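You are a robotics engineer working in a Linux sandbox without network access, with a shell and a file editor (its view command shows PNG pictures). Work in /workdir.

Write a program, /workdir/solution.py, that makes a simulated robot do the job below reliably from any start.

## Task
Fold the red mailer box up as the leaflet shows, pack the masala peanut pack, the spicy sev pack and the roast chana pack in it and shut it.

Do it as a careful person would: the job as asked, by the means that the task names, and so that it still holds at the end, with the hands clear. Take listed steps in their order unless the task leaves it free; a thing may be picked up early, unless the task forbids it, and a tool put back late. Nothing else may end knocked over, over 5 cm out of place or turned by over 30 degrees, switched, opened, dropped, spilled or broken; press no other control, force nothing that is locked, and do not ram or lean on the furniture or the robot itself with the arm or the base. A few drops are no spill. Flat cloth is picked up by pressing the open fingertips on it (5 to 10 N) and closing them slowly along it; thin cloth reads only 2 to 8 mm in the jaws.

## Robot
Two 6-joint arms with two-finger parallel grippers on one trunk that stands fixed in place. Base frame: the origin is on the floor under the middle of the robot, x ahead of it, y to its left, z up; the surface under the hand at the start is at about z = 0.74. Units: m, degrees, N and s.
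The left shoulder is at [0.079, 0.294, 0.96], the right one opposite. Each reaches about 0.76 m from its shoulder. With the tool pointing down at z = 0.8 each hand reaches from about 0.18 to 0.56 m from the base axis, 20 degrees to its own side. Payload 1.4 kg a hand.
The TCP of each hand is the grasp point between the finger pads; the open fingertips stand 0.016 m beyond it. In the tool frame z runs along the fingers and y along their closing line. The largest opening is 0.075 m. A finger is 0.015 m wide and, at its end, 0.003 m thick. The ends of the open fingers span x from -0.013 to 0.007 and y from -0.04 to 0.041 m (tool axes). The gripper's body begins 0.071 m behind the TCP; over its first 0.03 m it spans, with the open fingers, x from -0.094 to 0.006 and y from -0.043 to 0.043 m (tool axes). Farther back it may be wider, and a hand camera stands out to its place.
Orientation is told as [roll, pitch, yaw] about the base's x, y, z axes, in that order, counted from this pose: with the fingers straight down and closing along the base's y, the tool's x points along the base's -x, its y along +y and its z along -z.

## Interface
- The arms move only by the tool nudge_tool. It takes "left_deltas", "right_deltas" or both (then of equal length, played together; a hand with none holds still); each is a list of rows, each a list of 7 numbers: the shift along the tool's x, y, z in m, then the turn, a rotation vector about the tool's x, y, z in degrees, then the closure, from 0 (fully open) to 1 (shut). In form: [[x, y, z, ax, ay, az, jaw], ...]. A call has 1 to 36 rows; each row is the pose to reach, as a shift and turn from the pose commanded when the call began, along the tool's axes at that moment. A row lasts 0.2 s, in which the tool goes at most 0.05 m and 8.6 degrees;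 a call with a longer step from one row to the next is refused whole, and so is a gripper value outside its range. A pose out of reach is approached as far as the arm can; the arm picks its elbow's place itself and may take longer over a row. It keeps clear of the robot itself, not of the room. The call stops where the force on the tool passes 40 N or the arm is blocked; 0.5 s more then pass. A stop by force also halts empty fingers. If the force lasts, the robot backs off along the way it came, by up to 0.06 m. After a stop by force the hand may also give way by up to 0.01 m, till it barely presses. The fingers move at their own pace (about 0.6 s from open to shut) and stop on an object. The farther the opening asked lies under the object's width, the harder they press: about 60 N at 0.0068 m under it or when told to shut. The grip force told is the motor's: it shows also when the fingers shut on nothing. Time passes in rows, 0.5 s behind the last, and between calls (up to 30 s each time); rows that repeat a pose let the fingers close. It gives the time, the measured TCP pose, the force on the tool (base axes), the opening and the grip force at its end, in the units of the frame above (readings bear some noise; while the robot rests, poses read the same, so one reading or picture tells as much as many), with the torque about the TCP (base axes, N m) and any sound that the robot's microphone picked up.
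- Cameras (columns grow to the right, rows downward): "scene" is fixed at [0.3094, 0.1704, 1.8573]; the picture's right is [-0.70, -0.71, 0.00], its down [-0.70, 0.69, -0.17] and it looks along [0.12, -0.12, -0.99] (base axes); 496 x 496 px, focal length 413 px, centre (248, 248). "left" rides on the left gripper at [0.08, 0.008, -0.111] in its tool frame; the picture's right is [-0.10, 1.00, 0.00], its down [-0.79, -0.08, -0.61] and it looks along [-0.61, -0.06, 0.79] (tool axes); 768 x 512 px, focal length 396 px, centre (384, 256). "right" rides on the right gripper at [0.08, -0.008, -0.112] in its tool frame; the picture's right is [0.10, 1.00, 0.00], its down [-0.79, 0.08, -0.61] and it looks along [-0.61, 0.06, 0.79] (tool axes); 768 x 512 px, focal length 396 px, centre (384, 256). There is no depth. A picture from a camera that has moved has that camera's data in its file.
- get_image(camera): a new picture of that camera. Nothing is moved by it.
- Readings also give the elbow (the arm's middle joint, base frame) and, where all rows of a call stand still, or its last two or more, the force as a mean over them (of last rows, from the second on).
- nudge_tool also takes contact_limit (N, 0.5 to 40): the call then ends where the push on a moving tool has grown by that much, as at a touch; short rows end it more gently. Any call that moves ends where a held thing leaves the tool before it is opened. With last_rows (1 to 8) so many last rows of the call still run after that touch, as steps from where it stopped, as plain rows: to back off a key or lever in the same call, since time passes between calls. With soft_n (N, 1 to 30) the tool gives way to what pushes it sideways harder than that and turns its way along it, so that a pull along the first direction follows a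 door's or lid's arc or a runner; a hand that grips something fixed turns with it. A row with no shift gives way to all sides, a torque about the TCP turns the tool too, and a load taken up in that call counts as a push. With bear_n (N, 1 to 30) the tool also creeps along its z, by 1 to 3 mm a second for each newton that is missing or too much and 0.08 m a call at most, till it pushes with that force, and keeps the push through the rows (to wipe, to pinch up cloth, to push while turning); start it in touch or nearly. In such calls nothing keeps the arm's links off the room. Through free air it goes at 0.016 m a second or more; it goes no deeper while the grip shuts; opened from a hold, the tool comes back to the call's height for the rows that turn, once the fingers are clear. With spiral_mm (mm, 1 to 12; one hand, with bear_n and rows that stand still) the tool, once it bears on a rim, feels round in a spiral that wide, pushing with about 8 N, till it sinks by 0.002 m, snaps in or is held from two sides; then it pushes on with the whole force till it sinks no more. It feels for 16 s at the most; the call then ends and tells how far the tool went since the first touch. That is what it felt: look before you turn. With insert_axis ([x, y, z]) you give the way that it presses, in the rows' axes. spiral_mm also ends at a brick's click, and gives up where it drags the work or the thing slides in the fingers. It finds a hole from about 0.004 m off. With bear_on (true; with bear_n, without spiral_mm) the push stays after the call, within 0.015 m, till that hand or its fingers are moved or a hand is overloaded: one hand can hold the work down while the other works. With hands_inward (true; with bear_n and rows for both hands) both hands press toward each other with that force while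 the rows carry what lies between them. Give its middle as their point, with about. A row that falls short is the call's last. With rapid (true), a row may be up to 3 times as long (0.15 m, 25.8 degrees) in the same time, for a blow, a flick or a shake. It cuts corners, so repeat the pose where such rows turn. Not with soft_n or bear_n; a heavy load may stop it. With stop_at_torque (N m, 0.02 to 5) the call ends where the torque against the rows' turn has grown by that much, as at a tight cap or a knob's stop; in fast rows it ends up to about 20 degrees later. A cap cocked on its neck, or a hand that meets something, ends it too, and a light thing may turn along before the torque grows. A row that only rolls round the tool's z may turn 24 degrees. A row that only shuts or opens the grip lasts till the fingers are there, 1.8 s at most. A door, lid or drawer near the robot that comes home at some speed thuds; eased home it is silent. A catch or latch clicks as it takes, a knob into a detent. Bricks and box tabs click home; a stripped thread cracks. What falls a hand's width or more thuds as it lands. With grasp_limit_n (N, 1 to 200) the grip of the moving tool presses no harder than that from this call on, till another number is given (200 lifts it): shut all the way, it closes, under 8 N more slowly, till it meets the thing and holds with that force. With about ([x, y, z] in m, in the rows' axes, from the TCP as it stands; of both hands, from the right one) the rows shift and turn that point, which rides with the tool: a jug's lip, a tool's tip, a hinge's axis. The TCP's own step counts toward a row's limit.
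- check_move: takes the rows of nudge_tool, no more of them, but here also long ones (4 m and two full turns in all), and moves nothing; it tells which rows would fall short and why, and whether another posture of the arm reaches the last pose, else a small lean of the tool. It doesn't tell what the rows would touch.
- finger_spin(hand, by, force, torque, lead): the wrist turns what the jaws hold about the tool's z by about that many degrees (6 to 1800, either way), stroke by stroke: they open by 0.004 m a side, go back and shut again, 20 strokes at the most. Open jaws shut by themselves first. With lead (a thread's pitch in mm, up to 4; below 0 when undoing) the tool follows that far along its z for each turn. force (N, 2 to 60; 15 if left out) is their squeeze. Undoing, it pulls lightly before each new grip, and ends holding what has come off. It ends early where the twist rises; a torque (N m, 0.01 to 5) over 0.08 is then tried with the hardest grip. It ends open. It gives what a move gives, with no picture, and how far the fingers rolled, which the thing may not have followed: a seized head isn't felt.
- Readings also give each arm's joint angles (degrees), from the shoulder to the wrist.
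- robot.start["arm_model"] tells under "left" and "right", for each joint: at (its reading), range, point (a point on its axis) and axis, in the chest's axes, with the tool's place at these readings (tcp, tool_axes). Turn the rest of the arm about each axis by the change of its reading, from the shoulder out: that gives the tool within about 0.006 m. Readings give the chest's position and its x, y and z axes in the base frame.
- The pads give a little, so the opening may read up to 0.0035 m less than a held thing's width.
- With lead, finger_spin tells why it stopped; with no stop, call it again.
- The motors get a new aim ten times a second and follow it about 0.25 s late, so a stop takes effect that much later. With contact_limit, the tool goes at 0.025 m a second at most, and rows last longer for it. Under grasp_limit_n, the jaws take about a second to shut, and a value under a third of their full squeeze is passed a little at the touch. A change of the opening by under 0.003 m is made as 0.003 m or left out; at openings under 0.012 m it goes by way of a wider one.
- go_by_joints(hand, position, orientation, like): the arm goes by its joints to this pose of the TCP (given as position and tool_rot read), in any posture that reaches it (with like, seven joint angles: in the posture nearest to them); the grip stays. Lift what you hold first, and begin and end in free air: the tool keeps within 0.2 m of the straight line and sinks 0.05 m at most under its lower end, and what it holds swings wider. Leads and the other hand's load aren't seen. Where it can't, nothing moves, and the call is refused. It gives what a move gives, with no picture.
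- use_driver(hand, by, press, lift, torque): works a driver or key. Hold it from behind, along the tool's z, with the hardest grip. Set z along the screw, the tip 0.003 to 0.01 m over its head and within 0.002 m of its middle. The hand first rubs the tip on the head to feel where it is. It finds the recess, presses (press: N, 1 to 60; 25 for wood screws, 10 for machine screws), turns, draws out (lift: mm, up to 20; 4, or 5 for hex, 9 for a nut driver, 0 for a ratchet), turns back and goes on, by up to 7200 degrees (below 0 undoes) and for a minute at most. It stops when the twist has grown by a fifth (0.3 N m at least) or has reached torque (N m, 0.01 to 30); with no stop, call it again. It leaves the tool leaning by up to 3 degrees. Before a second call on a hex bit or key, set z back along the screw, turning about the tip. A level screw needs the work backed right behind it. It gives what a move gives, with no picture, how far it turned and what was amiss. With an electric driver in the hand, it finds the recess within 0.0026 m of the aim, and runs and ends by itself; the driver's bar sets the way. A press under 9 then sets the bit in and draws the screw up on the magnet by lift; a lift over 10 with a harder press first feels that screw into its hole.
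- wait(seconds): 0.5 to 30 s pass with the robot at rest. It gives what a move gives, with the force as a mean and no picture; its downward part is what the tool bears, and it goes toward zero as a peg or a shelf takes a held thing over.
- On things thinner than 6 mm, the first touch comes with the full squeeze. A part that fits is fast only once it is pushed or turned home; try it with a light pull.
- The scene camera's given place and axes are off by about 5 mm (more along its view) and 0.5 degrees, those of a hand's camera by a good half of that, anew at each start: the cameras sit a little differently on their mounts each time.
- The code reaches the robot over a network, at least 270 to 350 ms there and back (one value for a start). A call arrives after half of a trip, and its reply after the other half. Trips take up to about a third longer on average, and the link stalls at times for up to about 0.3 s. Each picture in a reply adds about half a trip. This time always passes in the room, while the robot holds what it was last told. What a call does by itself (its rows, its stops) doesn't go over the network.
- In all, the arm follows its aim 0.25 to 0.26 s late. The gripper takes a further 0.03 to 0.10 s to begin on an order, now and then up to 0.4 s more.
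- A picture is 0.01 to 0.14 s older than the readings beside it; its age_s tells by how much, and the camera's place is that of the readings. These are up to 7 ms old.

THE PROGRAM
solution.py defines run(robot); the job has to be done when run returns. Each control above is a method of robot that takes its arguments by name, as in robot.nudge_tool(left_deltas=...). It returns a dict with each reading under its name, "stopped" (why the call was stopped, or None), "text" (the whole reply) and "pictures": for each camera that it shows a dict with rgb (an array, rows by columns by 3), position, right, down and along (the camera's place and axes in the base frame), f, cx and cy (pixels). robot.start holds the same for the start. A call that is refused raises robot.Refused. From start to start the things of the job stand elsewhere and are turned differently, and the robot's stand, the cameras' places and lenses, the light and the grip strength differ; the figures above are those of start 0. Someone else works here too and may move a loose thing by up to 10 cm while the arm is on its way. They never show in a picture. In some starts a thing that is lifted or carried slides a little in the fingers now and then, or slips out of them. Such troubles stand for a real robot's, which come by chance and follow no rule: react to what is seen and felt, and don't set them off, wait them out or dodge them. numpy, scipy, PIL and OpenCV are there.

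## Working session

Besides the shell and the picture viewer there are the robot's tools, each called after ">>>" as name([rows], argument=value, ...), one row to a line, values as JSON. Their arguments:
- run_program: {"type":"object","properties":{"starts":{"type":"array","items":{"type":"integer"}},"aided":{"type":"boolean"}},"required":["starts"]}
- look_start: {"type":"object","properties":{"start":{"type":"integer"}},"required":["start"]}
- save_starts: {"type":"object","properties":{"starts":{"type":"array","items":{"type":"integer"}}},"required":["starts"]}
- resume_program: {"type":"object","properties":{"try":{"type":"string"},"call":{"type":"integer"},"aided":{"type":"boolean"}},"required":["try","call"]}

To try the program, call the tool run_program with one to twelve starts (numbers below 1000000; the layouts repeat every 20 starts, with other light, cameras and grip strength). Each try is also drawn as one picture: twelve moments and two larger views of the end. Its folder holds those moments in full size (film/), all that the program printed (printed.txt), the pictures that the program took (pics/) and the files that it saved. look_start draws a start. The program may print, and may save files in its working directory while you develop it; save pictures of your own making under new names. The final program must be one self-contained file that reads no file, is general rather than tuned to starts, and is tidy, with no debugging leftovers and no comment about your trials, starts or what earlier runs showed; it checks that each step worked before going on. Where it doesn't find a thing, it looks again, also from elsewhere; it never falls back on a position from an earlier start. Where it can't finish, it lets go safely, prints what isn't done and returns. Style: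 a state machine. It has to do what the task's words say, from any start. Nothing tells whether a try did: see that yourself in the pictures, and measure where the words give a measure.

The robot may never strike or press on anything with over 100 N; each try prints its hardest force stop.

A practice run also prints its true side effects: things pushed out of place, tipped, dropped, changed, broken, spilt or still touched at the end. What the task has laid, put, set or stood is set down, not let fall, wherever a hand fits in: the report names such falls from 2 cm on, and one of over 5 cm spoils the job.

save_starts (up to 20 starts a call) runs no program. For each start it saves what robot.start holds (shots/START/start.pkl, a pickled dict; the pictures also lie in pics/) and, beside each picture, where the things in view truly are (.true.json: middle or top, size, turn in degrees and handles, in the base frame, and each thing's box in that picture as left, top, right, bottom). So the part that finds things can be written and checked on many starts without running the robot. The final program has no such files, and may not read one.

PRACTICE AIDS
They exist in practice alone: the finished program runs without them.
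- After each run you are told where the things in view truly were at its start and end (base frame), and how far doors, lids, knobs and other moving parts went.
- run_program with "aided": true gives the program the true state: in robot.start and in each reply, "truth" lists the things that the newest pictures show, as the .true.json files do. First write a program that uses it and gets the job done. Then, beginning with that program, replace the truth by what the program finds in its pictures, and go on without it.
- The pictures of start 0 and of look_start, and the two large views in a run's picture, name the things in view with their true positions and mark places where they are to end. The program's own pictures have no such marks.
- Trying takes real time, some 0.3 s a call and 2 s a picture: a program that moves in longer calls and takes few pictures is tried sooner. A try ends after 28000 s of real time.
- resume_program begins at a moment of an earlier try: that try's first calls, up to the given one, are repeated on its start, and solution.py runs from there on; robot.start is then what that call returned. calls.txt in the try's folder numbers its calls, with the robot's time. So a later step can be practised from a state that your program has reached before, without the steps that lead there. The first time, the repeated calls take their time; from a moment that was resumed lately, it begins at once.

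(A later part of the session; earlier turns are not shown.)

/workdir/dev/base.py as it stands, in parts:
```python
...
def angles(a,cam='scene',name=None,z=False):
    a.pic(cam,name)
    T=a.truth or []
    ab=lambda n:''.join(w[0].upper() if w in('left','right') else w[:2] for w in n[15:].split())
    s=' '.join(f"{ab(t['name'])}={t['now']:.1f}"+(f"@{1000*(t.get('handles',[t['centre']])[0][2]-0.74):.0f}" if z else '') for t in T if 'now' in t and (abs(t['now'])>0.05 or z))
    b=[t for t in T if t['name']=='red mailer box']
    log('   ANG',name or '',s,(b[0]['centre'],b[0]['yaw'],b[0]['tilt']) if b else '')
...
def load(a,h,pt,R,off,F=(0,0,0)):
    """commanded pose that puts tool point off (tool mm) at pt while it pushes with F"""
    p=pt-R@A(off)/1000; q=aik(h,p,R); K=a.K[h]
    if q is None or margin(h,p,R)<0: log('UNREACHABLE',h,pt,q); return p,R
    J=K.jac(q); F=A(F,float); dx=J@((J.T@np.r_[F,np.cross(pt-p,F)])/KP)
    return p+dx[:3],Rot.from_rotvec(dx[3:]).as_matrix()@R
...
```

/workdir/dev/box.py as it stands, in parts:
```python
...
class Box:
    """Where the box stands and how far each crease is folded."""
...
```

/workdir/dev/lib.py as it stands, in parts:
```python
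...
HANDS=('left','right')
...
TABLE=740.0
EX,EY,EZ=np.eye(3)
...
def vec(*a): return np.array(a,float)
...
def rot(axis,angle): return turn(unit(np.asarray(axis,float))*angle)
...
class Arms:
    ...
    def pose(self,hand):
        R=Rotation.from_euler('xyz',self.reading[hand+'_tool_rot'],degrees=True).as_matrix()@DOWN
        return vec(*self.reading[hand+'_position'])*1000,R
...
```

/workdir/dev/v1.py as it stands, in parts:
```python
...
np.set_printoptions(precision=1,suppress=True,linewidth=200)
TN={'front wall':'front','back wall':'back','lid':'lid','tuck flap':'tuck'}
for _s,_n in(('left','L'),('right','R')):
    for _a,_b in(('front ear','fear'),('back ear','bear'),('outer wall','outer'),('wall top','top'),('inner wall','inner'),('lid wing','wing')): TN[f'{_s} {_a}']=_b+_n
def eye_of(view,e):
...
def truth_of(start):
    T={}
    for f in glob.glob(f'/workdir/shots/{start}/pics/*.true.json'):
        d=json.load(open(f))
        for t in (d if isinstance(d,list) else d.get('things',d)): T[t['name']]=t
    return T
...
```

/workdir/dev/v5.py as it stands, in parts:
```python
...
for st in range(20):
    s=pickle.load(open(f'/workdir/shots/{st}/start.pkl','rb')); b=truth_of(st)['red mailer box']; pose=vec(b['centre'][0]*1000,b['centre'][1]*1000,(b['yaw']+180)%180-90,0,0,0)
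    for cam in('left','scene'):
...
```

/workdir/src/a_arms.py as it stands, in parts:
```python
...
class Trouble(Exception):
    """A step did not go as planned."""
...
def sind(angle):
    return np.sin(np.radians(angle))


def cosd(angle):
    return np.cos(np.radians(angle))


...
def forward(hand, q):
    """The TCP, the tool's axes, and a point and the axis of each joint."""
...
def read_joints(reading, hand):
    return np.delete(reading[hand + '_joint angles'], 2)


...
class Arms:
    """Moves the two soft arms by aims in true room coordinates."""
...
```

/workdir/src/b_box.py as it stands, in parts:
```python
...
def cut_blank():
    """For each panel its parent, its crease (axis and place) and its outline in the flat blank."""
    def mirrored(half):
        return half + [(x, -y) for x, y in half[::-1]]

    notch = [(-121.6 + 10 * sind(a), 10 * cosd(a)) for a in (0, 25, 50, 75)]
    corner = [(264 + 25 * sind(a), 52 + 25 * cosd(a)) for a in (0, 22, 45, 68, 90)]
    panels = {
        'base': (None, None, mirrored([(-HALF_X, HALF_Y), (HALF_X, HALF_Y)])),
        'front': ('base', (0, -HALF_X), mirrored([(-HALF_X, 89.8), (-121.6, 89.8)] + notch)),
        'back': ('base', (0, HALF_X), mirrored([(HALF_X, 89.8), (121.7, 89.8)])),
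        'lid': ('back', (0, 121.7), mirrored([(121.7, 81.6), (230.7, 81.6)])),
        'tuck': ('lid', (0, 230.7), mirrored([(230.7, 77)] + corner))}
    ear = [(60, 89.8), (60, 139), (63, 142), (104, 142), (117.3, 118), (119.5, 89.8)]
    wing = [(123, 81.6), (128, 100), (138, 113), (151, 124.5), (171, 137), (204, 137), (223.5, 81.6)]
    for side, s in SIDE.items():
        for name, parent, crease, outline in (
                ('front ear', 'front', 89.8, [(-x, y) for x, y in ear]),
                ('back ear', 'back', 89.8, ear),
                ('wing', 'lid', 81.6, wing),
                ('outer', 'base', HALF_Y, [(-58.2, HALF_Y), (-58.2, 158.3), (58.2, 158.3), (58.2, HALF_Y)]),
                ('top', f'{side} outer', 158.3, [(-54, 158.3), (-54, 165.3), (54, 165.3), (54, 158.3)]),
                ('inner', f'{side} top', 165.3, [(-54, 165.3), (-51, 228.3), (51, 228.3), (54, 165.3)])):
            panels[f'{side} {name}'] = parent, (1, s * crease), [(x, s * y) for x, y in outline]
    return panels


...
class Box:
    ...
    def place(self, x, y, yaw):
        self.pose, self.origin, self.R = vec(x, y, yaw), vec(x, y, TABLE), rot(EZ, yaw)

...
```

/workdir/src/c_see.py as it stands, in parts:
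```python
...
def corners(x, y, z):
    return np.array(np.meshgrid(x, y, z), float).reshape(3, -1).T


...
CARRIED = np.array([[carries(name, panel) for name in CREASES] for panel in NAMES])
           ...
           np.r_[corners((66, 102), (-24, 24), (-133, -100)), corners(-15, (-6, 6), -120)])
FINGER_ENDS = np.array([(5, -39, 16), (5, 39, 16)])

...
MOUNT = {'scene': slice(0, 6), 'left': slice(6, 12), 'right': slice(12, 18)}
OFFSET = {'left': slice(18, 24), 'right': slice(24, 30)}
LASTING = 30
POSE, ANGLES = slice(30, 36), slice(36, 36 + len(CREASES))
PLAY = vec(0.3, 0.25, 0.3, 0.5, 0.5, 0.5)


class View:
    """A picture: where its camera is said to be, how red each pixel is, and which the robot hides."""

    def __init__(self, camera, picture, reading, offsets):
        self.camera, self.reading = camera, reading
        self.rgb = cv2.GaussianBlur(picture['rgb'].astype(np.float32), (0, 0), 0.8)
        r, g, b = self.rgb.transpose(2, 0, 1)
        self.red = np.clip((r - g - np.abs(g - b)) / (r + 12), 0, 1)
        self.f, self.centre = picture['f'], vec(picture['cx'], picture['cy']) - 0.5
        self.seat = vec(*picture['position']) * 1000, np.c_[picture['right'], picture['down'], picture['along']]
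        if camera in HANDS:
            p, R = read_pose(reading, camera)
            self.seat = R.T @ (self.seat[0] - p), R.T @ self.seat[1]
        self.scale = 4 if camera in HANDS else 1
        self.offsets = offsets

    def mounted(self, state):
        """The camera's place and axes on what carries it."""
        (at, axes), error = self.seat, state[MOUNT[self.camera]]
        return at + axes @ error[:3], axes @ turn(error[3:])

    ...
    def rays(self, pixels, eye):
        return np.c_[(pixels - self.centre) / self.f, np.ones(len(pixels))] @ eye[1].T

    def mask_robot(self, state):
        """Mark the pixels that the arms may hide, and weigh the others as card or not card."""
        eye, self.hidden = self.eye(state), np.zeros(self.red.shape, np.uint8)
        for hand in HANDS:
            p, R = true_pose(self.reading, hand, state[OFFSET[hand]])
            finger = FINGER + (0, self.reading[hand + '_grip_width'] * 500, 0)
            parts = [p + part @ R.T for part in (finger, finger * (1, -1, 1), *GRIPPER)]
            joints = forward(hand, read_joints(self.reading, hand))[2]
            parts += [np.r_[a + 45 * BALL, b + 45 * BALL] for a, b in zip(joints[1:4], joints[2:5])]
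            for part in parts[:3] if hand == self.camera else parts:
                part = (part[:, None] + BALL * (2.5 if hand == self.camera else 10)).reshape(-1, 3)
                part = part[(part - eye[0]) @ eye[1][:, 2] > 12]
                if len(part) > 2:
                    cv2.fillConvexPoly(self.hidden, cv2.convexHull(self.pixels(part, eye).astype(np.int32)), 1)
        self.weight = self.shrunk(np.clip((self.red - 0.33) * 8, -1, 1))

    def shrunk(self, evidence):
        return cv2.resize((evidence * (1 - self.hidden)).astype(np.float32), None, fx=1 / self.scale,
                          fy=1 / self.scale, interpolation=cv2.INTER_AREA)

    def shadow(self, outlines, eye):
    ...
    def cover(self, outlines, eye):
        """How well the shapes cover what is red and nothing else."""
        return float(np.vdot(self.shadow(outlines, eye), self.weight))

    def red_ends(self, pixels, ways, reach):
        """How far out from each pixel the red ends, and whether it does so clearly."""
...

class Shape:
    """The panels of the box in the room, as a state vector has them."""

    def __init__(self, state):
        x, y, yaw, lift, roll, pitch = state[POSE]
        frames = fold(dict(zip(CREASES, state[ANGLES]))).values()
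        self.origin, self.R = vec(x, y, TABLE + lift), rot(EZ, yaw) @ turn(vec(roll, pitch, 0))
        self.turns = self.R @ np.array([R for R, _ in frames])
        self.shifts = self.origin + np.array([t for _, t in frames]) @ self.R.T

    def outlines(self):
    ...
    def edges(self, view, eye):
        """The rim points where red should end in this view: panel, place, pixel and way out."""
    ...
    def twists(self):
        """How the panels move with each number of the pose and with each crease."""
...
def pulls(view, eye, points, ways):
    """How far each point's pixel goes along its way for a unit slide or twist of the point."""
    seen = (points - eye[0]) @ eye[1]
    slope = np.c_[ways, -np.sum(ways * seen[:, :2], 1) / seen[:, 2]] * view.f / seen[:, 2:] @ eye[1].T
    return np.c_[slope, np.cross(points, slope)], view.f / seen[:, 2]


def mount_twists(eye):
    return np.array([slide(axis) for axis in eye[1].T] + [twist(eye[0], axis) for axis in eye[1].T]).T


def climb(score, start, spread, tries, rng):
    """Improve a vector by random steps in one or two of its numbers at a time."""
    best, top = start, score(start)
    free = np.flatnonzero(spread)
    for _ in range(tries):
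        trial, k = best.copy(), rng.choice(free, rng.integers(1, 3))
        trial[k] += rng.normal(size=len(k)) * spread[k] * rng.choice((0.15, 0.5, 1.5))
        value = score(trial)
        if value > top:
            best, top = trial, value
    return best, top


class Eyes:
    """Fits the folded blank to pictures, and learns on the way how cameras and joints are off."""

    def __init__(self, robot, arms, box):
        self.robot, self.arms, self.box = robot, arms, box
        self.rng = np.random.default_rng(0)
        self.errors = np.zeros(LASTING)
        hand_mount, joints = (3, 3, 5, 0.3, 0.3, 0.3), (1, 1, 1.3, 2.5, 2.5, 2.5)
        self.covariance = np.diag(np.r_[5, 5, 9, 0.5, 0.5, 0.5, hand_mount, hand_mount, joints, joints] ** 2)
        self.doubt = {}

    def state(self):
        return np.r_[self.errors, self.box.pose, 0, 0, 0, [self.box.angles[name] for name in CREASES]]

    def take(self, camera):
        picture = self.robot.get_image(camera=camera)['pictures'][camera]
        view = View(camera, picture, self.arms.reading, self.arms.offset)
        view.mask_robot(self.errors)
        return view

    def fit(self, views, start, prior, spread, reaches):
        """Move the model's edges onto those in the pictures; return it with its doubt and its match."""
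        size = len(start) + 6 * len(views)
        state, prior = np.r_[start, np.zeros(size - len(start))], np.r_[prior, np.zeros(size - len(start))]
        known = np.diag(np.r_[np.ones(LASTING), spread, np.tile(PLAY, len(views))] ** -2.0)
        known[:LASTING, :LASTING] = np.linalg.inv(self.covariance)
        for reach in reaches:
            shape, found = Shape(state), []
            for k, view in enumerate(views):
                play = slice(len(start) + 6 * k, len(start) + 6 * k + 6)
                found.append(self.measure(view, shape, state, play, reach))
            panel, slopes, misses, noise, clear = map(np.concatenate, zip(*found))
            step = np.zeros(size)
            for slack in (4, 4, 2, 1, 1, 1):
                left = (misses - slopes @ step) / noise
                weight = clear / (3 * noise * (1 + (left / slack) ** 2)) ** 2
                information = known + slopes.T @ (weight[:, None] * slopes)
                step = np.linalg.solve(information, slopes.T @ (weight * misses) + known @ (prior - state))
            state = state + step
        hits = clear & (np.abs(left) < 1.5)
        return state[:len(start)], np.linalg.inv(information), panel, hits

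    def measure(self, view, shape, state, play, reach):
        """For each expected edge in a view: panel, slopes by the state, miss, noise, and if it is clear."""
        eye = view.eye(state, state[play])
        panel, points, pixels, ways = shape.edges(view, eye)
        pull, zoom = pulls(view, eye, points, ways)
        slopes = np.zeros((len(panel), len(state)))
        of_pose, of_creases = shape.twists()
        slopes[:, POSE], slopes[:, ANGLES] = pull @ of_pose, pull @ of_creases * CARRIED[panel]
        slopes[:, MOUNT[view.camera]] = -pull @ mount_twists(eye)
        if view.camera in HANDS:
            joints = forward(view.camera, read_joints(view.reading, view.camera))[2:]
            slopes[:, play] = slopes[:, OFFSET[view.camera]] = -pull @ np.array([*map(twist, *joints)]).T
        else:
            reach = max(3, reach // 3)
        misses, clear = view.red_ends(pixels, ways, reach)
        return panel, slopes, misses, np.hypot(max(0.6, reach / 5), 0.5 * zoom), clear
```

View /tmp/m.png

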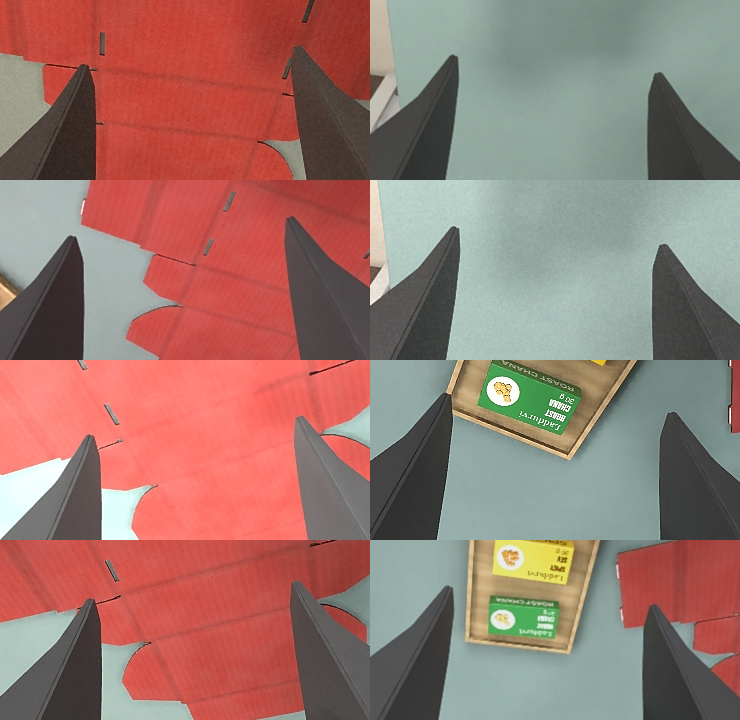

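```bash
cd /workdir && python - <<'E'
s=open('src/c_see.py').read()
s=s.replace("def __init__(self, camera, picture, reading, offsets):","def __init__(self, camera, picture, reading):").replace("        self.offsets = offsets\n","")
s=s.replace("        self.weight = self.shrunk(np.clip((self.red - 0.33) * 8, -1, 1))\n\n    def shrunk(self, evidence):\n        return cv2.resize((evidence * (1 - self.hidden)).astype(np.float32), None, fx=1 / self.scale,\n                          fy=1 / self.scale, interpolation=cv2.INTER_AREA)\n",
"        self.weight = cv2.resize(np.clip((self.red - 0.33) * 8, -1, 1) * (1 - self.hidden), None,\n                                 fx=1 / self.scale, fy=1 / self.scale, interpolation=cv2.INTER_AREA)\n")
s=s.replace('''    def mask_robot(self, state):''','''    def on_level(self, pixel, eye, z):
        ray = self.rays([pixel], eye)[0]
        return eye[0] + ray * (z - eye[0][2]) / ray[2]

    def mask_robot(self, state):''')
i=s.index('class Eyes:')
s=s[:i]+'''class Eyes:
    """Fits the folded blank to pictures, and learns on the way how cameras and joints are off."""

    def __init__(self, robot, arms, box):
        self.robot, self.arms, self.box = robot, arms, box
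        self.rng = np.random.default_rng(0)
        self.errors = np.zeros(LASTING)
        hand_mount, joints = (3, 3, 5, 0.3, 0.3, 0.3), (1, 1, 1.3, 2.5, 2.5, 2.5)
        self.covariance = np.diag(np.r_[5, 5, 9, 0.5, 0.5, 0.5, hand_mount, hand_mount, joints, joints] ** 2)
        self.doubt = dict.fromkeys(CREASES, 0.3)

    def take(self, camera):
        view = View(camera, self.robot.get_image(camera=camera)['pictures'][camera], self.arms.reading)
        view.mask_robot(self.errors)
        return view

    def expect(self, angles, doubt=15):
        """Note where some creases should be after a move, and by how much they may not be."""
        self.box.angles.update(angles)
        self.doubt.update(dict.fromkeys(angles, doubt))

    def state(self):
        return np.r_[self.errors, self.box.pose, 0, 0, 0, [self.box.angles[name] for name in CREASES]]

    def look(self, *cameras, slip=5, tilt=0.2):
        """Bring the box up to date, and return how far it was from where it was taken to be."""
        views, prior = [self.take(camera) for camera in cameras], self.state()
        spread = np.r_[slip, slip, slip / 2, tilt, tilt, tilt, list(self.doubt.values())]
        match, state, covariance = self.fit(views, prior, spread)
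        if match < 0.6:
            if 'scene' not in cameras:
                views.append(self.take('scene'))
            spread[:3] = 8, 8, 5
            moved = self.search(next(v for v in views if v.camera == 'scene'), prior, 50, 45)
            match, state, covariance = max((match, state, covariance), self.fit(views, moved, spread),
                                           key=lambda result: result[0])
        if match < 0.4:
            raise Trouble('the box does not look as it should')
        self.accept(state, covariance)
        return np.linalg.norm((state - prior)[POSE][:3] * (1, 1, 2))

    def find_blank(self):
        """Find the flat blank anywhere on the table."""
        view = self.take('scene')
        prior = self.state()
        prior[POSE][:2] = view.on_level(view.centre, view.eye(prior), TABLE)[:2]
        spread = np.r_[8, 8, 5, 0.1, 0.1, 0.1, list(self.doubt.values())]
        match, state, covariance = self.fit([view], self.search(view, prior, 200, 180), spread)
        if match < 0.6:
            raise Trouble('the flat box is not to be seen')
        self.accept(state, covariance)

    def accept(self, state, covariance):
        self.errors, self.covariance = state[:LASTING], covariance[:LASTING, :LASTING] + DRIFT
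        self.arms.offset = {hand: state[OFFSET[hand]] for hand in HANDS}
        self.box.place(*state[POSE][:3])
        for name, angle, doubt in zip(CREASES, state[ANGLES], np.diag(covariance)[ANGLES] ** 0.5):
            self.box.angles[name] = angle
            self.doubt[name] = max(doubt, min(self.doubt[name], 3))

    def search(self, view, state, pixels, degrees):
        """The state with the box shifted and turned to where it covers the red best."""
        eye, weight, found = view.eye(state), np.pad(view.weight, pixels), []
        middle = view.pixels(vec(*state[POSE][:2], TABLE), eye)
        for yaw in np.arange(-degrees, degrees + 1, 5):
            trial = state.copy()
            trial[POSE][2] += yaw
            shadow = view.shadow(Shape(trial).outlines(), eye).astype(np.float32)
            _, score, _, shift = cv2.minMaxLoc(cv2.matchTemplate(weight, shadow, cv2.TM_CCORR))
            trial[POSE][:2] = view.on_level(middle + shift - pixels, eye, TABLE)[:2]
            found.append((view.cover(Shape(trial).outlines(), eye), trial))
        return max(found, key=lambda result: result[0])[1]

    def guess(self, views, prior, spread):
        """A rough state, from the red areas alone."""
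        unsure = np.r_[np.diag(self.covariance) ** 0.5, spread]
        unsure[:OFFSET['left'].start] = 0
        for hand in set(HANDS) - {view.camera for view in views}:
            unsure[OFFSET[hand]] = 0
        unsure[unsure < 1] = 0

        def score(state):
            outlines = Shape(state).outlines()
            strain = np.sum(((state - prior) / np.maximum(unsure, 1)) ** 2)
            return sum(view.cover(outlines, view.eye(state)) for view in views) - 8 * strain

        return climb(score, prior, unsure, 700, self.rng)

    def fit(self, views, prior, spread):
        """Move the model's edges onto those in the pictures: how well they match, state, covariance."""
        size, plays = len(prior), np.zeros(6 * len(views))
        state, prior = np.r_[self.guess(views, prior, spread), plays], np.r_[prior, plays]
        known = np.diag(np.r_[np.ones(LASTING), spread, np.tile(PLAY, len(views))] ** -2.0)
        known[:LASTING, :LASTING] = np.linalg.inv(self.covariance)
        for reach in (20, 14, 10, 7, 5, 4, 4):
            shape = Shape(state)
            found = [self.measure(view, shape, state, slice(size + 6 * k, size + 6 * k + 6), reach)
                     for k, view in enumerate(views)]
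            slopes, misses, noise, clear = map(np.concatenate, zip(*found))
            step = np.zeros(len(state))
            for slack in (4, 4, 2, 1, 1, 1):
                left = (misses - slopes @ step) / noise
                weight = clear / (3 * noise * (1 + (left / slack) ** 2)) ** 2
                information = known + slopes.T @ (weight[:, None] * slopes)
                step = np.linalg.solve(information, slopes.T @ (weight * misses) + known @ (prior - state))
            state = state + step
        match = np.sum(clear & (np.abs(left) < 2)) / max(len(clear), 30)
        return match, state[:size], np.linalg.inv(information)

    def measure(self, view, shape, state, play, reach):
        """For each expected edge in a view: its slopes by the state, miss, noise, and if it is clear."""
        eye = view.eye(state, state[play])
        panel, points, pixels, ways = shape.edges(view, eye)
        pull, zoom = pulls(view, eye, points, ways)
        slopes = np.zeros((len(panel), len(state)))
        of_pose, of_creases = shape.twists()
        slopes[:, POSE], slopes[:, ANGLES] = pull @ of_pose, pull @ of_creases * CARRIED[panel]
        slopes[:, MOUNT[view.camera]] = -pull @ mount_twists(eye)
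        if view.camera in HANDS:
            joints = forward(view.camera, read_joints(view.reading, view.camera))[2:]
            slopes[:, play] = slopes[:, OFFSET[view.camera]] = -pull @ np.array([*map(twist, *joints)]).T
        else:
            reach = max(3, reach // 3)
        misses, clear = view.red_ends(pixels, ways, reach)
        return slopes, misses, np.hypot(max(0.6, reach / 5), 0.5 * zoom), clear

    def find_fingers(self, view):
        """Learn how a hand's camera sits from where the open fingertips are in its picture."""
        seat = view.mounted(self.errors)
        expected, light = view.pixels(FINGER_ENDS, seat), view.rgb.max(2)
        for end, pixel in zip(FINGER_ENDS, expected):
            left, top = pixel.astype(int) - (30, 25)
            patch = light[top:top + 75, left:left + 60]
            inside = np.unravel_index(cv2.blur(patch, (9, 9))[60:].argmin(), (15, 60))
            dark, bright = np.percentile(patch[60:], 35), np.median(patch[:15])
            labels = cv2.connectedComponents((patch < (dark + bright) / 2).astype(np.uint8))[1]
            rows, columns = np.nonzero(labels == labels[60:][inside])
            tip = rows < rows.min() + 4
            if bright > 1.4 * dark and rows.min() > 2 and 10 < tip.sum() < 50:
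                slopes = np.zeros((2, LASTING))
                slopes[:, MOUNT[view.camera]] = -pulls(view, seat, np.array([end, end]), np.eye(2))[0] @ mount_twists(seat)
                miss = (left + columns[tip].mean(), top + rows.min()) - view.pixels(end, view.mounted(self.errors))
                gain = self.covariance @ slopes.T @ np.linalg.inv(slopes @ self.covariance @ slopes.T + 2 * np.eye(2))
                self.errors, self.covariance = self.errors + gain @ miss, self.covariance - gain @ slopes @ self.covariance
'''
s=s.replace("    return best, top\n","    return best\n")
s=s.replace("PLAY = vec(0.3, 0.25, 0.3, 0.5, 0.5, 0.5)\n","PLAY = vec(0.3, 0.25, 0.3, 0.5, 0.5, 0.5)\nDRIFT = np.diag(np.r_[np.zeros(18), PLAY, PLAY] ** 2) / 16\n")
s=s.replace("the rim points where red should end in this view: panel, place","the rim points where red should end in this view: panel, place")
open('src/c_see.py','w').write(s)
E
mkdir -p t && cat > t/h.py <<'E'
"""offline harness for the final-form source"""
import sys,pickle,glob,json,os,time
for f in sorted(glob.glob('/workdir/src/*.py')): exec(compile(open(f).read(),f,'exec'))
np.set_printoptions(precision=1,suppress=True,linewidth=200)
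TN={'front wall':'front','back wall':'back','lid':'lid','tuck flap':'tuck'}
for _s in HANDS:
    for _a,_b in(('front ear','front ear'),('back ear','back ear'),('outer wall','outer'),('wall top','top'),('inner wall','inner'),('lid wing','wing')): TN[f'{_s} {_a}']=f'{_s} {_b}'
def truth_of(start):
    T={}
    for f in glob.glob(f'/workdir/shots/{start}/pics/*.true.json'):
        d=json.load(open(f))
        for t in (d if isinstance(d,list) else d.get('things',d)): T[t['name']]=t
    return T
class Still:
    class Refused(Exception): pass
    def __init__(s,start): s.start=start
    def get_image(s,camera): return s.start
def still(st):
    r=Still(pickle.load(open(f'/workdir/shots/{st}/start.pkl','rb'))); a=Arms(r); b=Box(0,0,0); return r,a,b,Eyes(r,a,b)
def overlay(view,state,play=0,label=''):
    im=np.clip(view.rgb[...,::-1]*(1-0.35*view.hidden[...,None]*vec(1,1,0)),0,255).astype(np.uint8).copy()
    eye=view.eye(state,play); _,_,u,n=Shape(state).edges(view,eye); off,ok=view.red_ends(u,n,3)
    for p,o,g in zip(u,off,ok): cv2.circle(im,tuple(int(v*16) for v in p),24 if view.scale>1 else 10,(0,255,0) if g and abs(o)<2 else (255,0,255),-1,shift=4)
    if view.camera!='scene': im=im[::-1,::-1].copy()
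    else: im=np.pad(im,((8,8),(136,136),(0,0)))
    cv2.putText(im,label,(5,22),0,0.7,(0,255,255),2); return im
def sheet(ims,cols,scale,out='/tmp/m.png'):
    while len(ims)%cols: ims.append(ims[0]*0)
    cv2.imwrite(out,cv2.resize(np.vstack([np.hstack(ims[i:i+cols]) for i in range(0,len(ims),cols)]),None,fx=scale,fy=scale,interpolation=cv2.INTER_AREA))
E
cat > t/s1.py <<'E'
exec(open('/workdir/t/h.py').read())
M=[]
for st in range(20):
    r,a,b,e=still(st); t0=time.time(); e.find_blank(); t1=time.time(); T=truth_of(st)['red mailer box']; tp=vec(T['centre'][0]*1000,T['centre'][1]*1000,(T['yaw']+180)%180-90)
    d0=b.pose-tp
    for h in HANDS: e.find_fingers(e.take(h))
    m=e.errors[6:18].copy(); M.append(m); sd=np.diag(e.covariance)[[6,8,12,14]]**.5
    e.look('scene','left'); t2=time.time()
    print(st,d0,b.pose-tp,m[[0,1,2,6,7,8]],sd,e.errors[18:24],f'{t1-t0:.1f} {t2-t1:.1f}')
print(np.mean(M,0),np.std(M,0))
E
python t/s1.py
```

```text
0 [0.8 1.2 0.3] [-0.2  0.6  0.2] [-3.1  0.8  4.6  0.3 -2.8 -3. ] [0.9 1.4 0.9 1.3] [-0.6 -0.  -0.1  1.  -0.1  1.7] 1.4 0.7
1 [-0.7 -3.2  0.7] [ 4.1 -3.   0.7] [ 0.8 -1.7 -3.9 -1.7  3.2  2.1] [0.9 1.3 1.4 4.6] [ 0.8 -1.   0.1 -2.1 -0.2  0.9] 1.3 0.7
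2 [ 8.  10.5 -0.3] [ 6.1  8.4 -0.4] [-1.   2.4  9.4  1.7  0.5  1.5] [0.9 1.4 1.4 4.5] [-1.1 -0.  -0.1  0.4 -0.1  0.7] 1.3 0.7
3 [-5.7 -1.6  0. ] [-3.8 -2.   0.1] [ 1.1  1.8  6.7 -2.7  1.2  1. ] [0.9 1.3 0.9 1.4] [ 0.3 -0.5  0.1  0.4 -0.8 -0.1] 1.4 0.7
4 [ 1.  -0.2 -0.2] [-1.4 -1.3 -0.4] [-0.1 -1.2  4.2  2.3 -2.8  5. ] [0.9 1.4 0.9 1.3] [-1.   0.3 -0.2  1.6 -0.8  1.9] 1.4 0.7
5 [ 5.6  1.3 -0.1] [ 5.3  1.8 -0.1] [ 0.7 -1.5  3.9 -0.8  0.3 -5.9] [0.9 1.4 0.9 1.3] [ 0.4 -0.1 -0.3 -0.4  2.1 -0.9] 1.3 0.7
6 [ 6.1 -0.7  0.2] [ 6.  -0.8  0.1] [ 2.7  0.3  5.3 -0.8  0.9  0.9] [0.9 1.3 0.9 1.3] [-0.7 -0.1 -0.1 -0.6 -0.6  4.3] 1.3 0.7
7 [-2.3  4.2  0.1] [-2.3  3.2  0. ] [-3.2 -2.6 -3.1 -1.2  3.2 10.7] [1.5 4.6 0.9 1.3] [-0.5  0.1  0.4  0.  -0.5  1. ] 1.4 0.7
8 [ -5.2 -10.2  -0.2] [-4.1 -8.6 -0.2] [-3.9 -0.5  0.2  0.1  1.5  6.7] [0.9 1.3 0.9 1.4] [ 0.8 -0.2  0.   0.5 -0.4 -0.8] 1.4 0.7
9 [-9.2 -3.6 -0.6] [-5.8 -3.1 -0.5] [ 2.6  1.3  0.5 -1.  -2.2 -4.8] [0.9 1.4 0.9 1.3] [ 1.  -0.7  0.3  0.4  1.4 -2.1] 1.3 0.7
10 [ 4.7  5.7 -0.3] [-0.3  5.1 -0.3] [-1.8 -4.9  1.2  0.7 -1.7  2.6] [0.9 1.4 0.9 1.3] [-0.7  0.6 -0.6  2.   1.6 -3.1] 1.3 0.7
11 [-4.2  0.2 -0.3] [-4.4 -0.1 -0.1] [-1.2  1.4  6.6 -3.6  2.1  3.1] [0.9 1.4 0.9 1.3] [ 0.2  0.   0.1  1.4 -0.1 -2.2] 1.3 0.7
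12 [20.1  0.4  0.8] [20.5  0.2  0.7] [-2.3  1.7 -1.8  0.1  1.1 -2.1] [0.9 1.3 0.9 1.3] [-0.1 -0.4 -0.5 -3.7  1.   1.8] 1.4 0.7
13 [ 7.5 -5.4  0.6] [ 9.9 -4.2  0.4] [0.7 2.4 7.9 0.9 0.6 0.9] [0.9 1.4 1.4 4.5] [ 0.4 -0.4 -0.1 -2.  -0.1  3.1] 1.4 0.7
14 [ 3.3 -2.6  0.7] [ 0.8 -2.2  0.6] [-2.8 -2.4 -2.8 -1.7  0.8  2.8] [1.4 4.6 0.9 1.4] [-0.5  0.9  0.4  0.9  0.6  0.7] 1.4 0.7
15 [13.3  4.5  0.2] [10.3  4.7  0.1] [-0.1  1.8  4.8 -0.7 -0.1 -1.4] [0.9 1.3 0.9 1.3] [-0.6  0.3 -0.7 -0.3  2.6  0.4] 1.3 0.7
16 [ 5.2 -0.7 -0.5] [ 4.7 -2.7 -0.6] [-0.1  0.9  2.3  2.2  1.  -2.1] [0.9 1.3 0.9 1.4] [-1.   0.4  1.   2.7  1.   1. ] 1.4 0.7
17 [ 3.6 -3.7  0.2] [ 4.8 -3.  -0. ] [2.3 1.1 9.8 0.5 1.  4.8] [0.9 1.4 0.9 1.3] [-0.2 -0.3 -0.2 -0.1  1.1  4.1] 1.4 0.7
18 [-3.4  2.3 -0.5] [-1.1  2.3 -0.4] [0.7 0.8 0.1 0.8 1.1 1.1] [0.9 1.4 1.4 4.5] [ 0.6 -0.3  0.2  0.1  0.7  0.6] 1.4 0.7
19 [ 2.3 -0.2 -0.2] [ 0.1 -0.2 -0.2] [ 1.1  1.   2.1 -0.4  1.  -4.2] [0.9 1.4 0.9 1.3] [-0.3  0.3 -0.   1.2 -0.3 -1. ] 1.3 0.7
[-0.3  0.1  2.9 -0.  -0.   0.1 -0.3  0.5  1.  -0.  -0.  -0. ] [1.9 1.9 4.  0.  0.1 0.2 1.5 1.7 4.  0.  0.  0. ]
```

```bash
cd /workdir && python - <<'E'
s=open('src/c_see.py').read()
i=s.index('    def find_fingers(self, view):')
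s=s[:i]+'''    def find_fingers(self, views):
        """Learn how a hand's camera sits from where the open fingertips are in its pictures."""
        view = views[0]
        for end in FINGER_ENDS:
            seat = view.mounted(self.errors)
            expected = view.pixels(end, seat)
            found = [pixel for pixel in (v.fingertip(expected) for v in views) if pixel is not None]
            if found:
                slopes = np.zeros((2, LASTING))
                pull = pulls(view, seat, np.array([end, end]), np.eye(2))[0]
                slopes[:, MOUNT[view.camera]] = -pull @ mount_twists(seat)
                shared = self.covariance @ slopes.T
                gain = shared @ np.linalg.inv(slopes @ shared + 2 * np.eye(2))
                self.errors = self.errors + gain @ (np.median(found, 0) - expected)
                self.covariance = self.covariance - gain @ shared.T
'''
s=s.replace('''

class Shape:''','''
    def fingertip(self, near):
        """The pixel at which a dark finger, coming from the picture's lower edge, ends."""
        left, top = near.astype(int) - (30, 28)
        patch = self.rgb[top:top + 80, left:left + 60].max(2)
        dark, bright = np.percentile(patch[65:], 20), np.median(patch[:30])
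        labels = cv2.connectedComponents((patch < (dark + bright) / 2).astype(np.uint8))[1]
        rows, columns = np.nonzero(labels == 1 + np.argmax(np.bincount(labels[65:].ravel(), minlength=2)[1:]))
        if bright < 1.3 * dark or len(rows) < 300 or rows.min() < 2:
            return None
        end = rows < rows.min() + 4
        return (left + columns[end].mean(), top + rows.min()) if 10 < end.sum() < 60 else None


class Shape:''')
s=s.replace("FINGER_ENDS = np.array([(5, -39, 16), (5, 39, 16)])","FINGER_ENDS = np.array([(5, -39.5, 16), (5, 39.5, 16)])")
s=s.replace("        self.accept(state, covariance)\n        return np.linalg","        self.accept(state, covariance)\n        self.views = views\n        return np.linalg")
s=s.replace("        self.doubt = dict.fromkeys(CREASES, 0.3)\n","        self.doubt, self.views = dict.fromkeys(CREASES, 0.3), []\n")
open('src/c_see.py','w').write(s)
E
cat > t/s1.py <<'E'
exec(open('/workdir/t/h.py').read())
M=[]
for st in range(20):
    r,a,b,e=still(st)
    for h in HANDS: e.find_fingers([e.take(h)])
    m=e.errors[6:18].copy(); M.append(m); sd=np.diag(e.covariance)[[8,14]]**.5
    print(st,m[[0,1,2,6,7,8]],sd if sd.max()>2 else '',end='; ')
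print(np.mean(M,0),np.std(M,0))
E
python t/s1.py; ls runs/0[4-7]*/*.pkl | sed 's/runs.//; s/_start0//; s/.pkl//' | tr '\n' ' '
```

```text
0 [-3.1  1.   2.6  0.2 -2.6 -4.7] ; 1 [ 0.9 -1.5 -5.5 -1.3  3.   1.7] [1.3 4.6]; 2 [-1.   2.6  7.4  1.3  0.5  1.2] [1.3 4.5]; 3 [ 1.1  2.   4.9 -2.7  1.4 -0.7] ; 4 [-0.  -1.1  2.3  2.3 -2.6  3.4] ; 5 [ 0.7 -1.3  2.1 -0.9  0.4 -7.6] ; 6 [ 2.6  0.3  3.7 -0.8  1.1 -0.8] ; 7 [-4.6 -2.8  0.6 -1.1  3.3  8.9] ; 8 [-3.8 -0.5 -1.7  0.1  1.7  5. ] ; 9 [ 2.6  1.4 -1.5 -1.1 -2.  -6.5] ; 10 [-1.8 -4.7 -0.5  0.7 -1.5  0.8] ; 11 [-1.2  1.6  4.6 -3.6  2.3  1.3] ; 12 [-2.3  2.  -3.7  0.   1.3 -3.9] ; 13 [0.7 2.6 6.1 0.5 0.6 0.6] [1.4 4.5]; 14 [-4.6 -3.   2.2 -1.7  1.   1. ] ; 15 [-0.   2.   2.9 -0.7  0.1 -3. ] ; 16 [-0.1  1.1  0.5  2.3  1.1 -3.8] ; 17 [2.3 1.3 8.  0.5 1.2 3. ] ; 18 [ 0.7  1.  -1.6  0.5  1.3  0.7] ; 19 [ 1.1  1.1  0.3 -0.4  1.2 -5.8] ; [-0.5  0.3  1.7 -0.  -0.   0.  -0.3  0.6 -0.5 -0.  -0.  -0. ] [2.2 2.  3.5 0.1 0.1 0.2 1.4 1.6 4.  0.  0.  0. ]
040/out_left 040/pry_left 040/raise_left 041/a0_left 041/a1_left 041/a2_left 041/a3_left 041/b_left 041/c_left 041/d_left 044/bmax_left 044/brest_left 044/down_left 044/fdown_right 044/fup_right 044/tipped_right 044/up_right 047/bmax_left 047/brest_left 047/down_left 047/fdown_right 047/fup_right 047/tipped_right 047/up_right 049/bmax_left 049/brest_left 049/down_left 049/fdown_right 049/flick_left 049/fup_right 049/tipped_right 049/up_right 050/b1_left 050/b2_left 050/bmax_left 050/brest_left 050/brest_right 050/down_left 050/flick_left 050/fmax_right 050/frest_right 050/fup_right 050/lean_right 050/up_right 051/b1_left 051/b2_left 051/brest_left 051/brest_right 051/down_left 051/flick_left 051/frest_right 051/fup_right 051/lean_right 051/up_right 052/turned_left 053/bearL_left 053/bearLmax_left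 053/fearL_left 053/fearLmax_left 053/turned_left 054/bearL_left 054/bearLmax_left 054/fearL_left 054/fearLmax_left 054/flickL_left 054/turned_left 055/bearL_left 055/bearLmax_left 055/closeL_left 055/fearL_left 055/fearLmax_left 055/flickL_left 055/openL_left 055/overL_left 055/pinchL_left 055/raisedL_left 055/sinkL_left 055/spreadL_left 055/turned_left 056/bearL_left 056/bearLmax_left 056/closeL_left 056/fearL_left 056/fearLmax_left 056/flickL_left 056/openL_left 056/overL_left 056/pinchL_left 056/raisedL_left 056/restL_left 056/sinkL_left 056/spreadL_left 056/turned_left 056/upL_left 058/bearL_left 058/bearLmax_left 058/fearL_left 058/fearLmax_left 058/flatL_left 058/held_right 058/overL_left 058/raisedL_left 058/spreadL_left 058/tiltL_left 059/flatL_left 059/overL_left 059/raisedL_left 059/sinkL_left 059/spreadL_left 059/tiltL_left 060/closeL_left 060/flatL_left 060/openL_left 060/overL_left 060/pinchL_left 060/push18_left 060/push8_left 060/raisedL_left 060/sinkL_left 060/spreadL_left 060/tiltL_left 060/upL_left 060/upL_right 061/closeL_left 061/flatL_left 061/overL_left 061/pinchL_left 061/push8_left 061/raisedL_left 061/sinkL_left 061/spreadL_left 061/tiltL_left 062/c12L_left 062/c16L_left 062/c9L_left 062/closeL_left 062/flatL_left 062/nudged_left 062/openL_left 062/overL_left 062/raisedL_left 062/sinkL_left 062/spreadL_left 062/tiltL_left 062/upL_left 062/upL_right 062/upright_left 063/seated_right 064/c16L_left 064/closeL_left 064/flatL_left 064/openL_left 064/overL_left 064/pinchL_left 064/raisedL_left 064/sinkL_left 064/spreadL_left 064/tiltL_left 064/upL_right 065/p1_left 065/p2_left 065/p3_left 065/p4_left 065/upL_right 066/closeL_left 066/p1_left 066/p3_left 066/p4_left 066/seatedL_left 067/closeL_left 067/hardL_left 067/p1_left 067/p3_left 067/p4_left 067/seatedL_left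 068/poseC_right 069/bearR_right 069/bearRmax_right 069/fearR_right 069/fearRmax_right 069/flatR_right 069/hardR_right 069/overR_right 069/poseC_right 069/raisedR_right 069/seatedR_right 069/sinkR_right 069/slidR_right 069/spreadR_right 069/tiltR_right 070/seatedR_right 070/slidR_right 072/flaps_left 072/flaps_right 072/inmas_right 072/inroa_right 072/inspi_right 072/poseD_left 072/seatedR_right 072/tuck_right 072/tuckmax_scene 072/wingL165_left 072/wingL90_left 072/wingL_left 072/wingLmax_left 072/wingR165_right 072/wingR90_right 072/wingR_right 072/wingRmax_right 073/flaps_left 073/flaps_right 073/tuck_right 073/tuckmax_scene 073/wingL50_left 073/wingL90_left 073/wingL_left 073/wingLmax_left 073/wingR50_right 073/wingR90_right 073/wingR_right 073/wingRmax_right 074/end_left 074/entered_left 074/entry_left 074/free_left 074/free_right 074/half_left 074/home_left 074/poseL_scene 074/pressed_scene 074/shut_left 075/end_left 075/entered_left 075/entry_left 075/flaps_scene 075/free_left 075/free_right 075/half_left 075/home_left 075/inmas_right 075/inroa_right 075/inspi_right 075/poseL_left 075/poseR_scene 075/pressed_scene 075/seatedR_right 075/shut_left 075/spread_right 075/tuck_right 075/tuckmax_scene 075/wingL50_left 075/wingL90_left 075/wingL_left 075/wingLmax_left 075/wingR50_right 075/wingR90_right 075/wingR_right 075/wingRmax_right 
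```

```bash
cd /workdir && cat > t/p0.py <<'E'
exec(open('/workdir/t/h.py').read())
rows={}
for st in range(20):
    r,a,b,e=still(st); T=truth_of(st)
    for cam in('scene','right'):
        v=e.take(cam); hsv=cv2.cvtColor(v.rgb/255,cv2.COLOR_RGB2HSV); eye=v.eye(e.errors)
        for n,t in T.items():
            if 'pack' in n or 'tray' in n:
                c=vec(*t['centre'])*1000; sz=vec(*t['size'])*1000; P=c+corners((-sz[0]/2,sz[0]/2),(-sz[1]/2,sz[1]/2),sz[2]/2)@rot(EZ,t['yaw']).T
                m=np.zeros(v.red.shape,np.uint8); u=v.pixels(P,eye)
                if (u<0).any() or (u>v.red.shape[::-1]).any(): continue
                cv2.fillConvexPoly(m,cv2.convexHull(u.astype(np.int32)),1); m=(m>0)&(v.hidden==0)
                if m.sum()<200: continue
                H=hsv[m]
                if 'pack' in n: H=H[H[:,1]>=np.percentile(H[:,1],60)]
                else: H=H[(H[:,1]<=np.percentile(H[:,1],50))&(H[:,0]<60)]
                rows.setdefault((n,cam),[]).append(np.median(H,0)*(1,100,100))
        H=hsv[(hsv[...,0]>80)&(hsv[...,0]<220)]; rows.setdefault(('table',cam),[]).append(np.median(H,0)*(1,100,100))
for k,v in sorted(rows.items()): print(k,len(v),np.min(v,0),np.median(v,0),np.max(v,0))
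print([n for n in T if 'mailer' not in n])
ims=[]
for st in (1,2,7,13,18,9):
    r,a,b,e=still(st); T=truth_of(st); v=e.take('scene'); u=v.pixels(vec(*T['spicy sev pack']['centre'])*1000,v.eye(e.errors)).astype(int)
    ims.append(cv2.resize(np.pad(r.start['pictures']['scene']['rgb'],((70,70),(70,70),(0,0)))[u[1]:u[1]+140,u[0]:u[0]+140,::-1],None,fx=2,fy=2))
sheet(ims,3,1)
E
python t/p0.py
```

```text
('masala peanut pack', 'right') 12 [27.7 68.  73.6] [29.7 86.4 85.5] [31.2 89.6 99.5]
('masala peanut pack', 'scene') 19 [22.8 39.5 54.3] [26.1 70.  83.1] [32.7 89.  92.1]
('pack tray', 'right') 2 [34.2 55.9 66.9] [35.7 66.2 77.6] [37.1 76.4 88.3]
('pack tray', 'scene') 8 [27.8 45.8 43.6] [36.  58.9 58.5] [43.8 66.7 85.2]
('roast chana pack', 'right') 17 [38.4 31.5 45.2] [123.4  52.1  53.3] [128.8  56.6  82.2]
('roast chana pack', 'scene') 19 [34.8 37.1 38.6] [119.5  42.6  56.8] [129.6  50.4  77.9]
('spicy sev pack', 'right') 14 [31.4 41.7 67.2] [48.  78.5 85.1] [55.5 87.8 97. ]
('spicy sev pack', 'scene') 18 [43.5 50.  58.6] [47.8 71.4 90.3] [55.3 81.6 99.1]
('table', 'right') 20 [112.2   6.6  49.3] [153.   11.9  62.2] [176.6  13.8  83.8]
('table', 'scene') 20 [111.6   9.5  34.6] [157.   12.   52.8] [180.6  15.   72.4]
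['masala peanut pack', 'spicy sev pack', 'roast chana pack']
```

View /tmp/m.png

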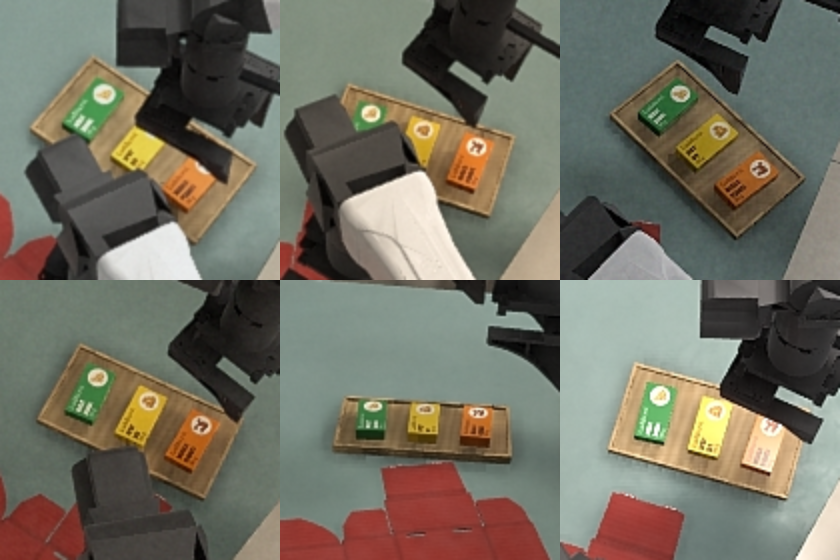

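```bash
cd /workdir && python - <<'E'
s=open('src/c_see.py').read()
s+='''

# The colour of each pack, as a measure that is higher on it than on tray, table, box and the others.
TINTS = {'masala peanut pack': lambda r, g, b: np.minimum(r - g, 1.5 * (g - b)),
         'spicy sev pack': lambda r, g, b: g - b - np.abs(r - g),
         'roast chana pack': lambda r, g, b: g - np.maximum(r, b)}
PACK = corners((-39, 39), (-21, 21), (0, 18))
PLAN = np.stack(np.meshgrid(np.arange(180, 700.0), np.arange(-520, 480.0), TABLE + 22, indexing='ij'), -1)[:, :, 0]
COMPASS = np.array([(cosd(a), sind(a)) for a in range(0, 360, 10)])


def find_pack(name, view, eye):
    """The middle of a lying pack's underside and its heading, or None if it is not in plain view."""
    pixels = view.pixels(PLAN, eye).astype(np.float32)
    rgb = cv2.remap(view.rgb, pixels, None, cv2.INTER_LINEAR)
    hidden = cv2.remap(view.hidden, pixels, None, cv2.INTER_NEAREST, borderValue=1)
    tint = np.maximum(TINTS[name](*rgb.transpose(2, 0, 1)) / (rgb.max(2) + 12), 0) * (1 - hidden)
    peak = np.unravel_index(cv2.GaussianBlur(tint, (0, 0), 10).argmax(), tint.shape)
    away = np.linalg.norm(PLAN - PLAN[peak], axis=2)
    inside, around = np.percentile(tint[away < 20], 70), np.percentile(tint[(away > 55) & (away < 70)], 75)
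    if inside < max(0.22, around + 0.1):
        return None
    mask = cv2.morphologyEx((tint > (inside + around) / 2).astype(np.uint8), cv2.MORPH_OPEN, np.ones((3, 3)))
    labels = cv2.connectedComponents(cv2.dilate(mask, np.ones((5, 5))))[1] * mask
    spot = labels == 1 + np.argmax(np.bincount(labels[away < 20], minlength=2)[1:])
    reaches = PLAN[spot][:, :2] @ COMPASS.T
    free = cv2.dilate(hidden, np.ones((7, 7)))[spot][reaches.argmax(0)] == 0

    def misses(pose):
        rays = pose[:3] + PACK @ rot(EZ, pose[3]).T - eye[0]
        outline = eye[0] + rays * (PLAN[0, 0, 2] - eye[0][2]) / rays[:, 2:] 
        return np.r_[((outline[:, :2] @ COMPASS.T).max(0) - pose[4] - reaches.max(0)) * free,
                     (pose[2] - TABLE - 6) / 1.5, 2 * pose[4] - 1]

    best = min((least_squares(misses, np.r_[PLAN[spot].mean(0)[:2], TABLE + 6, yaw, 0.5], loss='soft_l1')
                for yaw in (0, 45, 90, 135)), key=lambda result: result.cost)
    if free.sum() < 28 or np.percentile(np.abs(best.fun[:-2]), 80) > 2.5:
        return None
    return best.x[:3], best.x[3]
'''
open('src/c_see.py','w').write(s.replace("/ rays[:, 2:] \n","/ rays[:, 2:]\n"))
E
cat > t/p1.py <<'E'
exec(open('/workdir/t/h.py').read())
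def test(v,eye,T):
    out=''
    for n in TINTS:
        f=find_pack(n,v,eye); t=T.get(n)
        out+=' '+(('%4.0f%4.0f%3.0f%3.0f'%(*(f[0]+(0,0,9)-vec(*t['centre'])*1000),(f[1]-t['yaw']+90)%180-90) if t else '   ?? '+str(f[0].round())) if f else '      --      ')
    return out
for st in range(20):
    r,a,b,e=still(st); T=truth_of(st); e.find_blank(); line='%2d'%st; t0=time.time()
    for cam in('scene','right'):
        v=e.take(cam); line+=test(v,v.eye(e.errors),T)+' |'
    print(line)
print(time.time()-t0)
for f in ('inmas_right','inspi_right','spread_right','inroa_right','pressed_scene','flaps_scene'):
    d=pickle.load(open(f'/workdir/runs/075_start0/{f}.pkl','rb')); v=View(f.split('_')[1],d['pic'],d['read']); v.mask_robot(np.zeros(30)); print(f,test(v,v.eye(np.zeros(30)),{t['name']:t for t in d['truth']}))
E
python t/p1.py
```

```text
 0    1  -1 -2 -0    1  -2 -2 -0    1  -1 -2 -2 |       --         22   4 -4 -2   22  -4 -3 -4 |
 1       --             --             --       |       --             --             --       |
 2       --             --             --       |   -9  -0 -2  2  -10   3 -3  2  -13   7 -3  1 |
 3  -10  -3 -2  0  -10  -5 -2  0   -9  -4 -2 -1 |   24   8 -3 -2   29  10 -3 -2   35   8 -3 -3 |
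 4   -1  -2 -2 -2   -0  -4 -2 -0    0  -4 -2 -2 |       --             --             --       |
 5       --          5  -1 -2 -2    6  -0 -2 -0 |   16  24 -2 -3   15  20 -3 -2       --       |
 6    6  -4 -3  1    5 -12 -3 -2    5  -9 -3 -0 |       --             --          5   7 -3 -1 |
 7   -2   2 -2 -1   -2   0 -2 -1   -1   1 -2 -1 |       --        -14   4 -2  5  -11   7 -2  5 |
 8   -6 -10 -2  1   -6 -10 -2  1   -5 -11 -2  1 |       --             --          1  -8 -3  3 |
 9       --             --        -10  -6 -2 -2 |   10   5 -2 -4   14   1 -3 -3   16  -3 -3 -3 |
10       --          5   5 -2 -0    5   5 -2 -1 |       --             --             --       |
11   -8  -1 -2 -1   -7  -4 -2 -2   -7  -3 -2 -2 |   11   9 -2 -1   15  10 -3 -0       --       |
12   22   1 -2 -2   21  -2 -2 -2   22  -0 -2 -2 |   -6  -8 -2  3   -7  -5 -3  4   -8  -1 -3  3 |
13    9  -6 -2 -2   10  -8 -3 -0    9  -7 -2 -2 |  -17  -4 -3  2  -21  -3 -3  1  -30  -3 -3 -0 |
14       --             --             --       |       --          3  -6 -2 -0    4 -10 -3 -1 |
15   11   5 -2 -1   12   3 -3 -1   11   4 -2 -2 |   -2   9 -2  1    1  14 -4  1       --       |
16       --          3  -3 -2 -0    4  -4 -2 -2 |   -2  -5 -3  4    0  -1 -3  4    0   2 -3  4 |
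17    2  -3 -2  0    3  -3 -2 -0    3  -3 -2 -1 |       --             --        -47  27 -3  7 |
18   -5  -3 -3  0   -4  -9 -3  0       --       |    8  -2 -3 -1    9  -2 -3 -2       --       |
19    2   0 -2 -1    2  -2 -2 -1    2  -1 -2 -1 |       --             --         40  -2 -2 -7 |
0.6987056732177734
inmas_right        --             --             --      
inspi_right        --             --             --      
spread_right        --             --             --      
inroa_right        --             --             --      
pressed_scene        --             --             --      
flaps_scene        --             --         -0   3  3 -1
```

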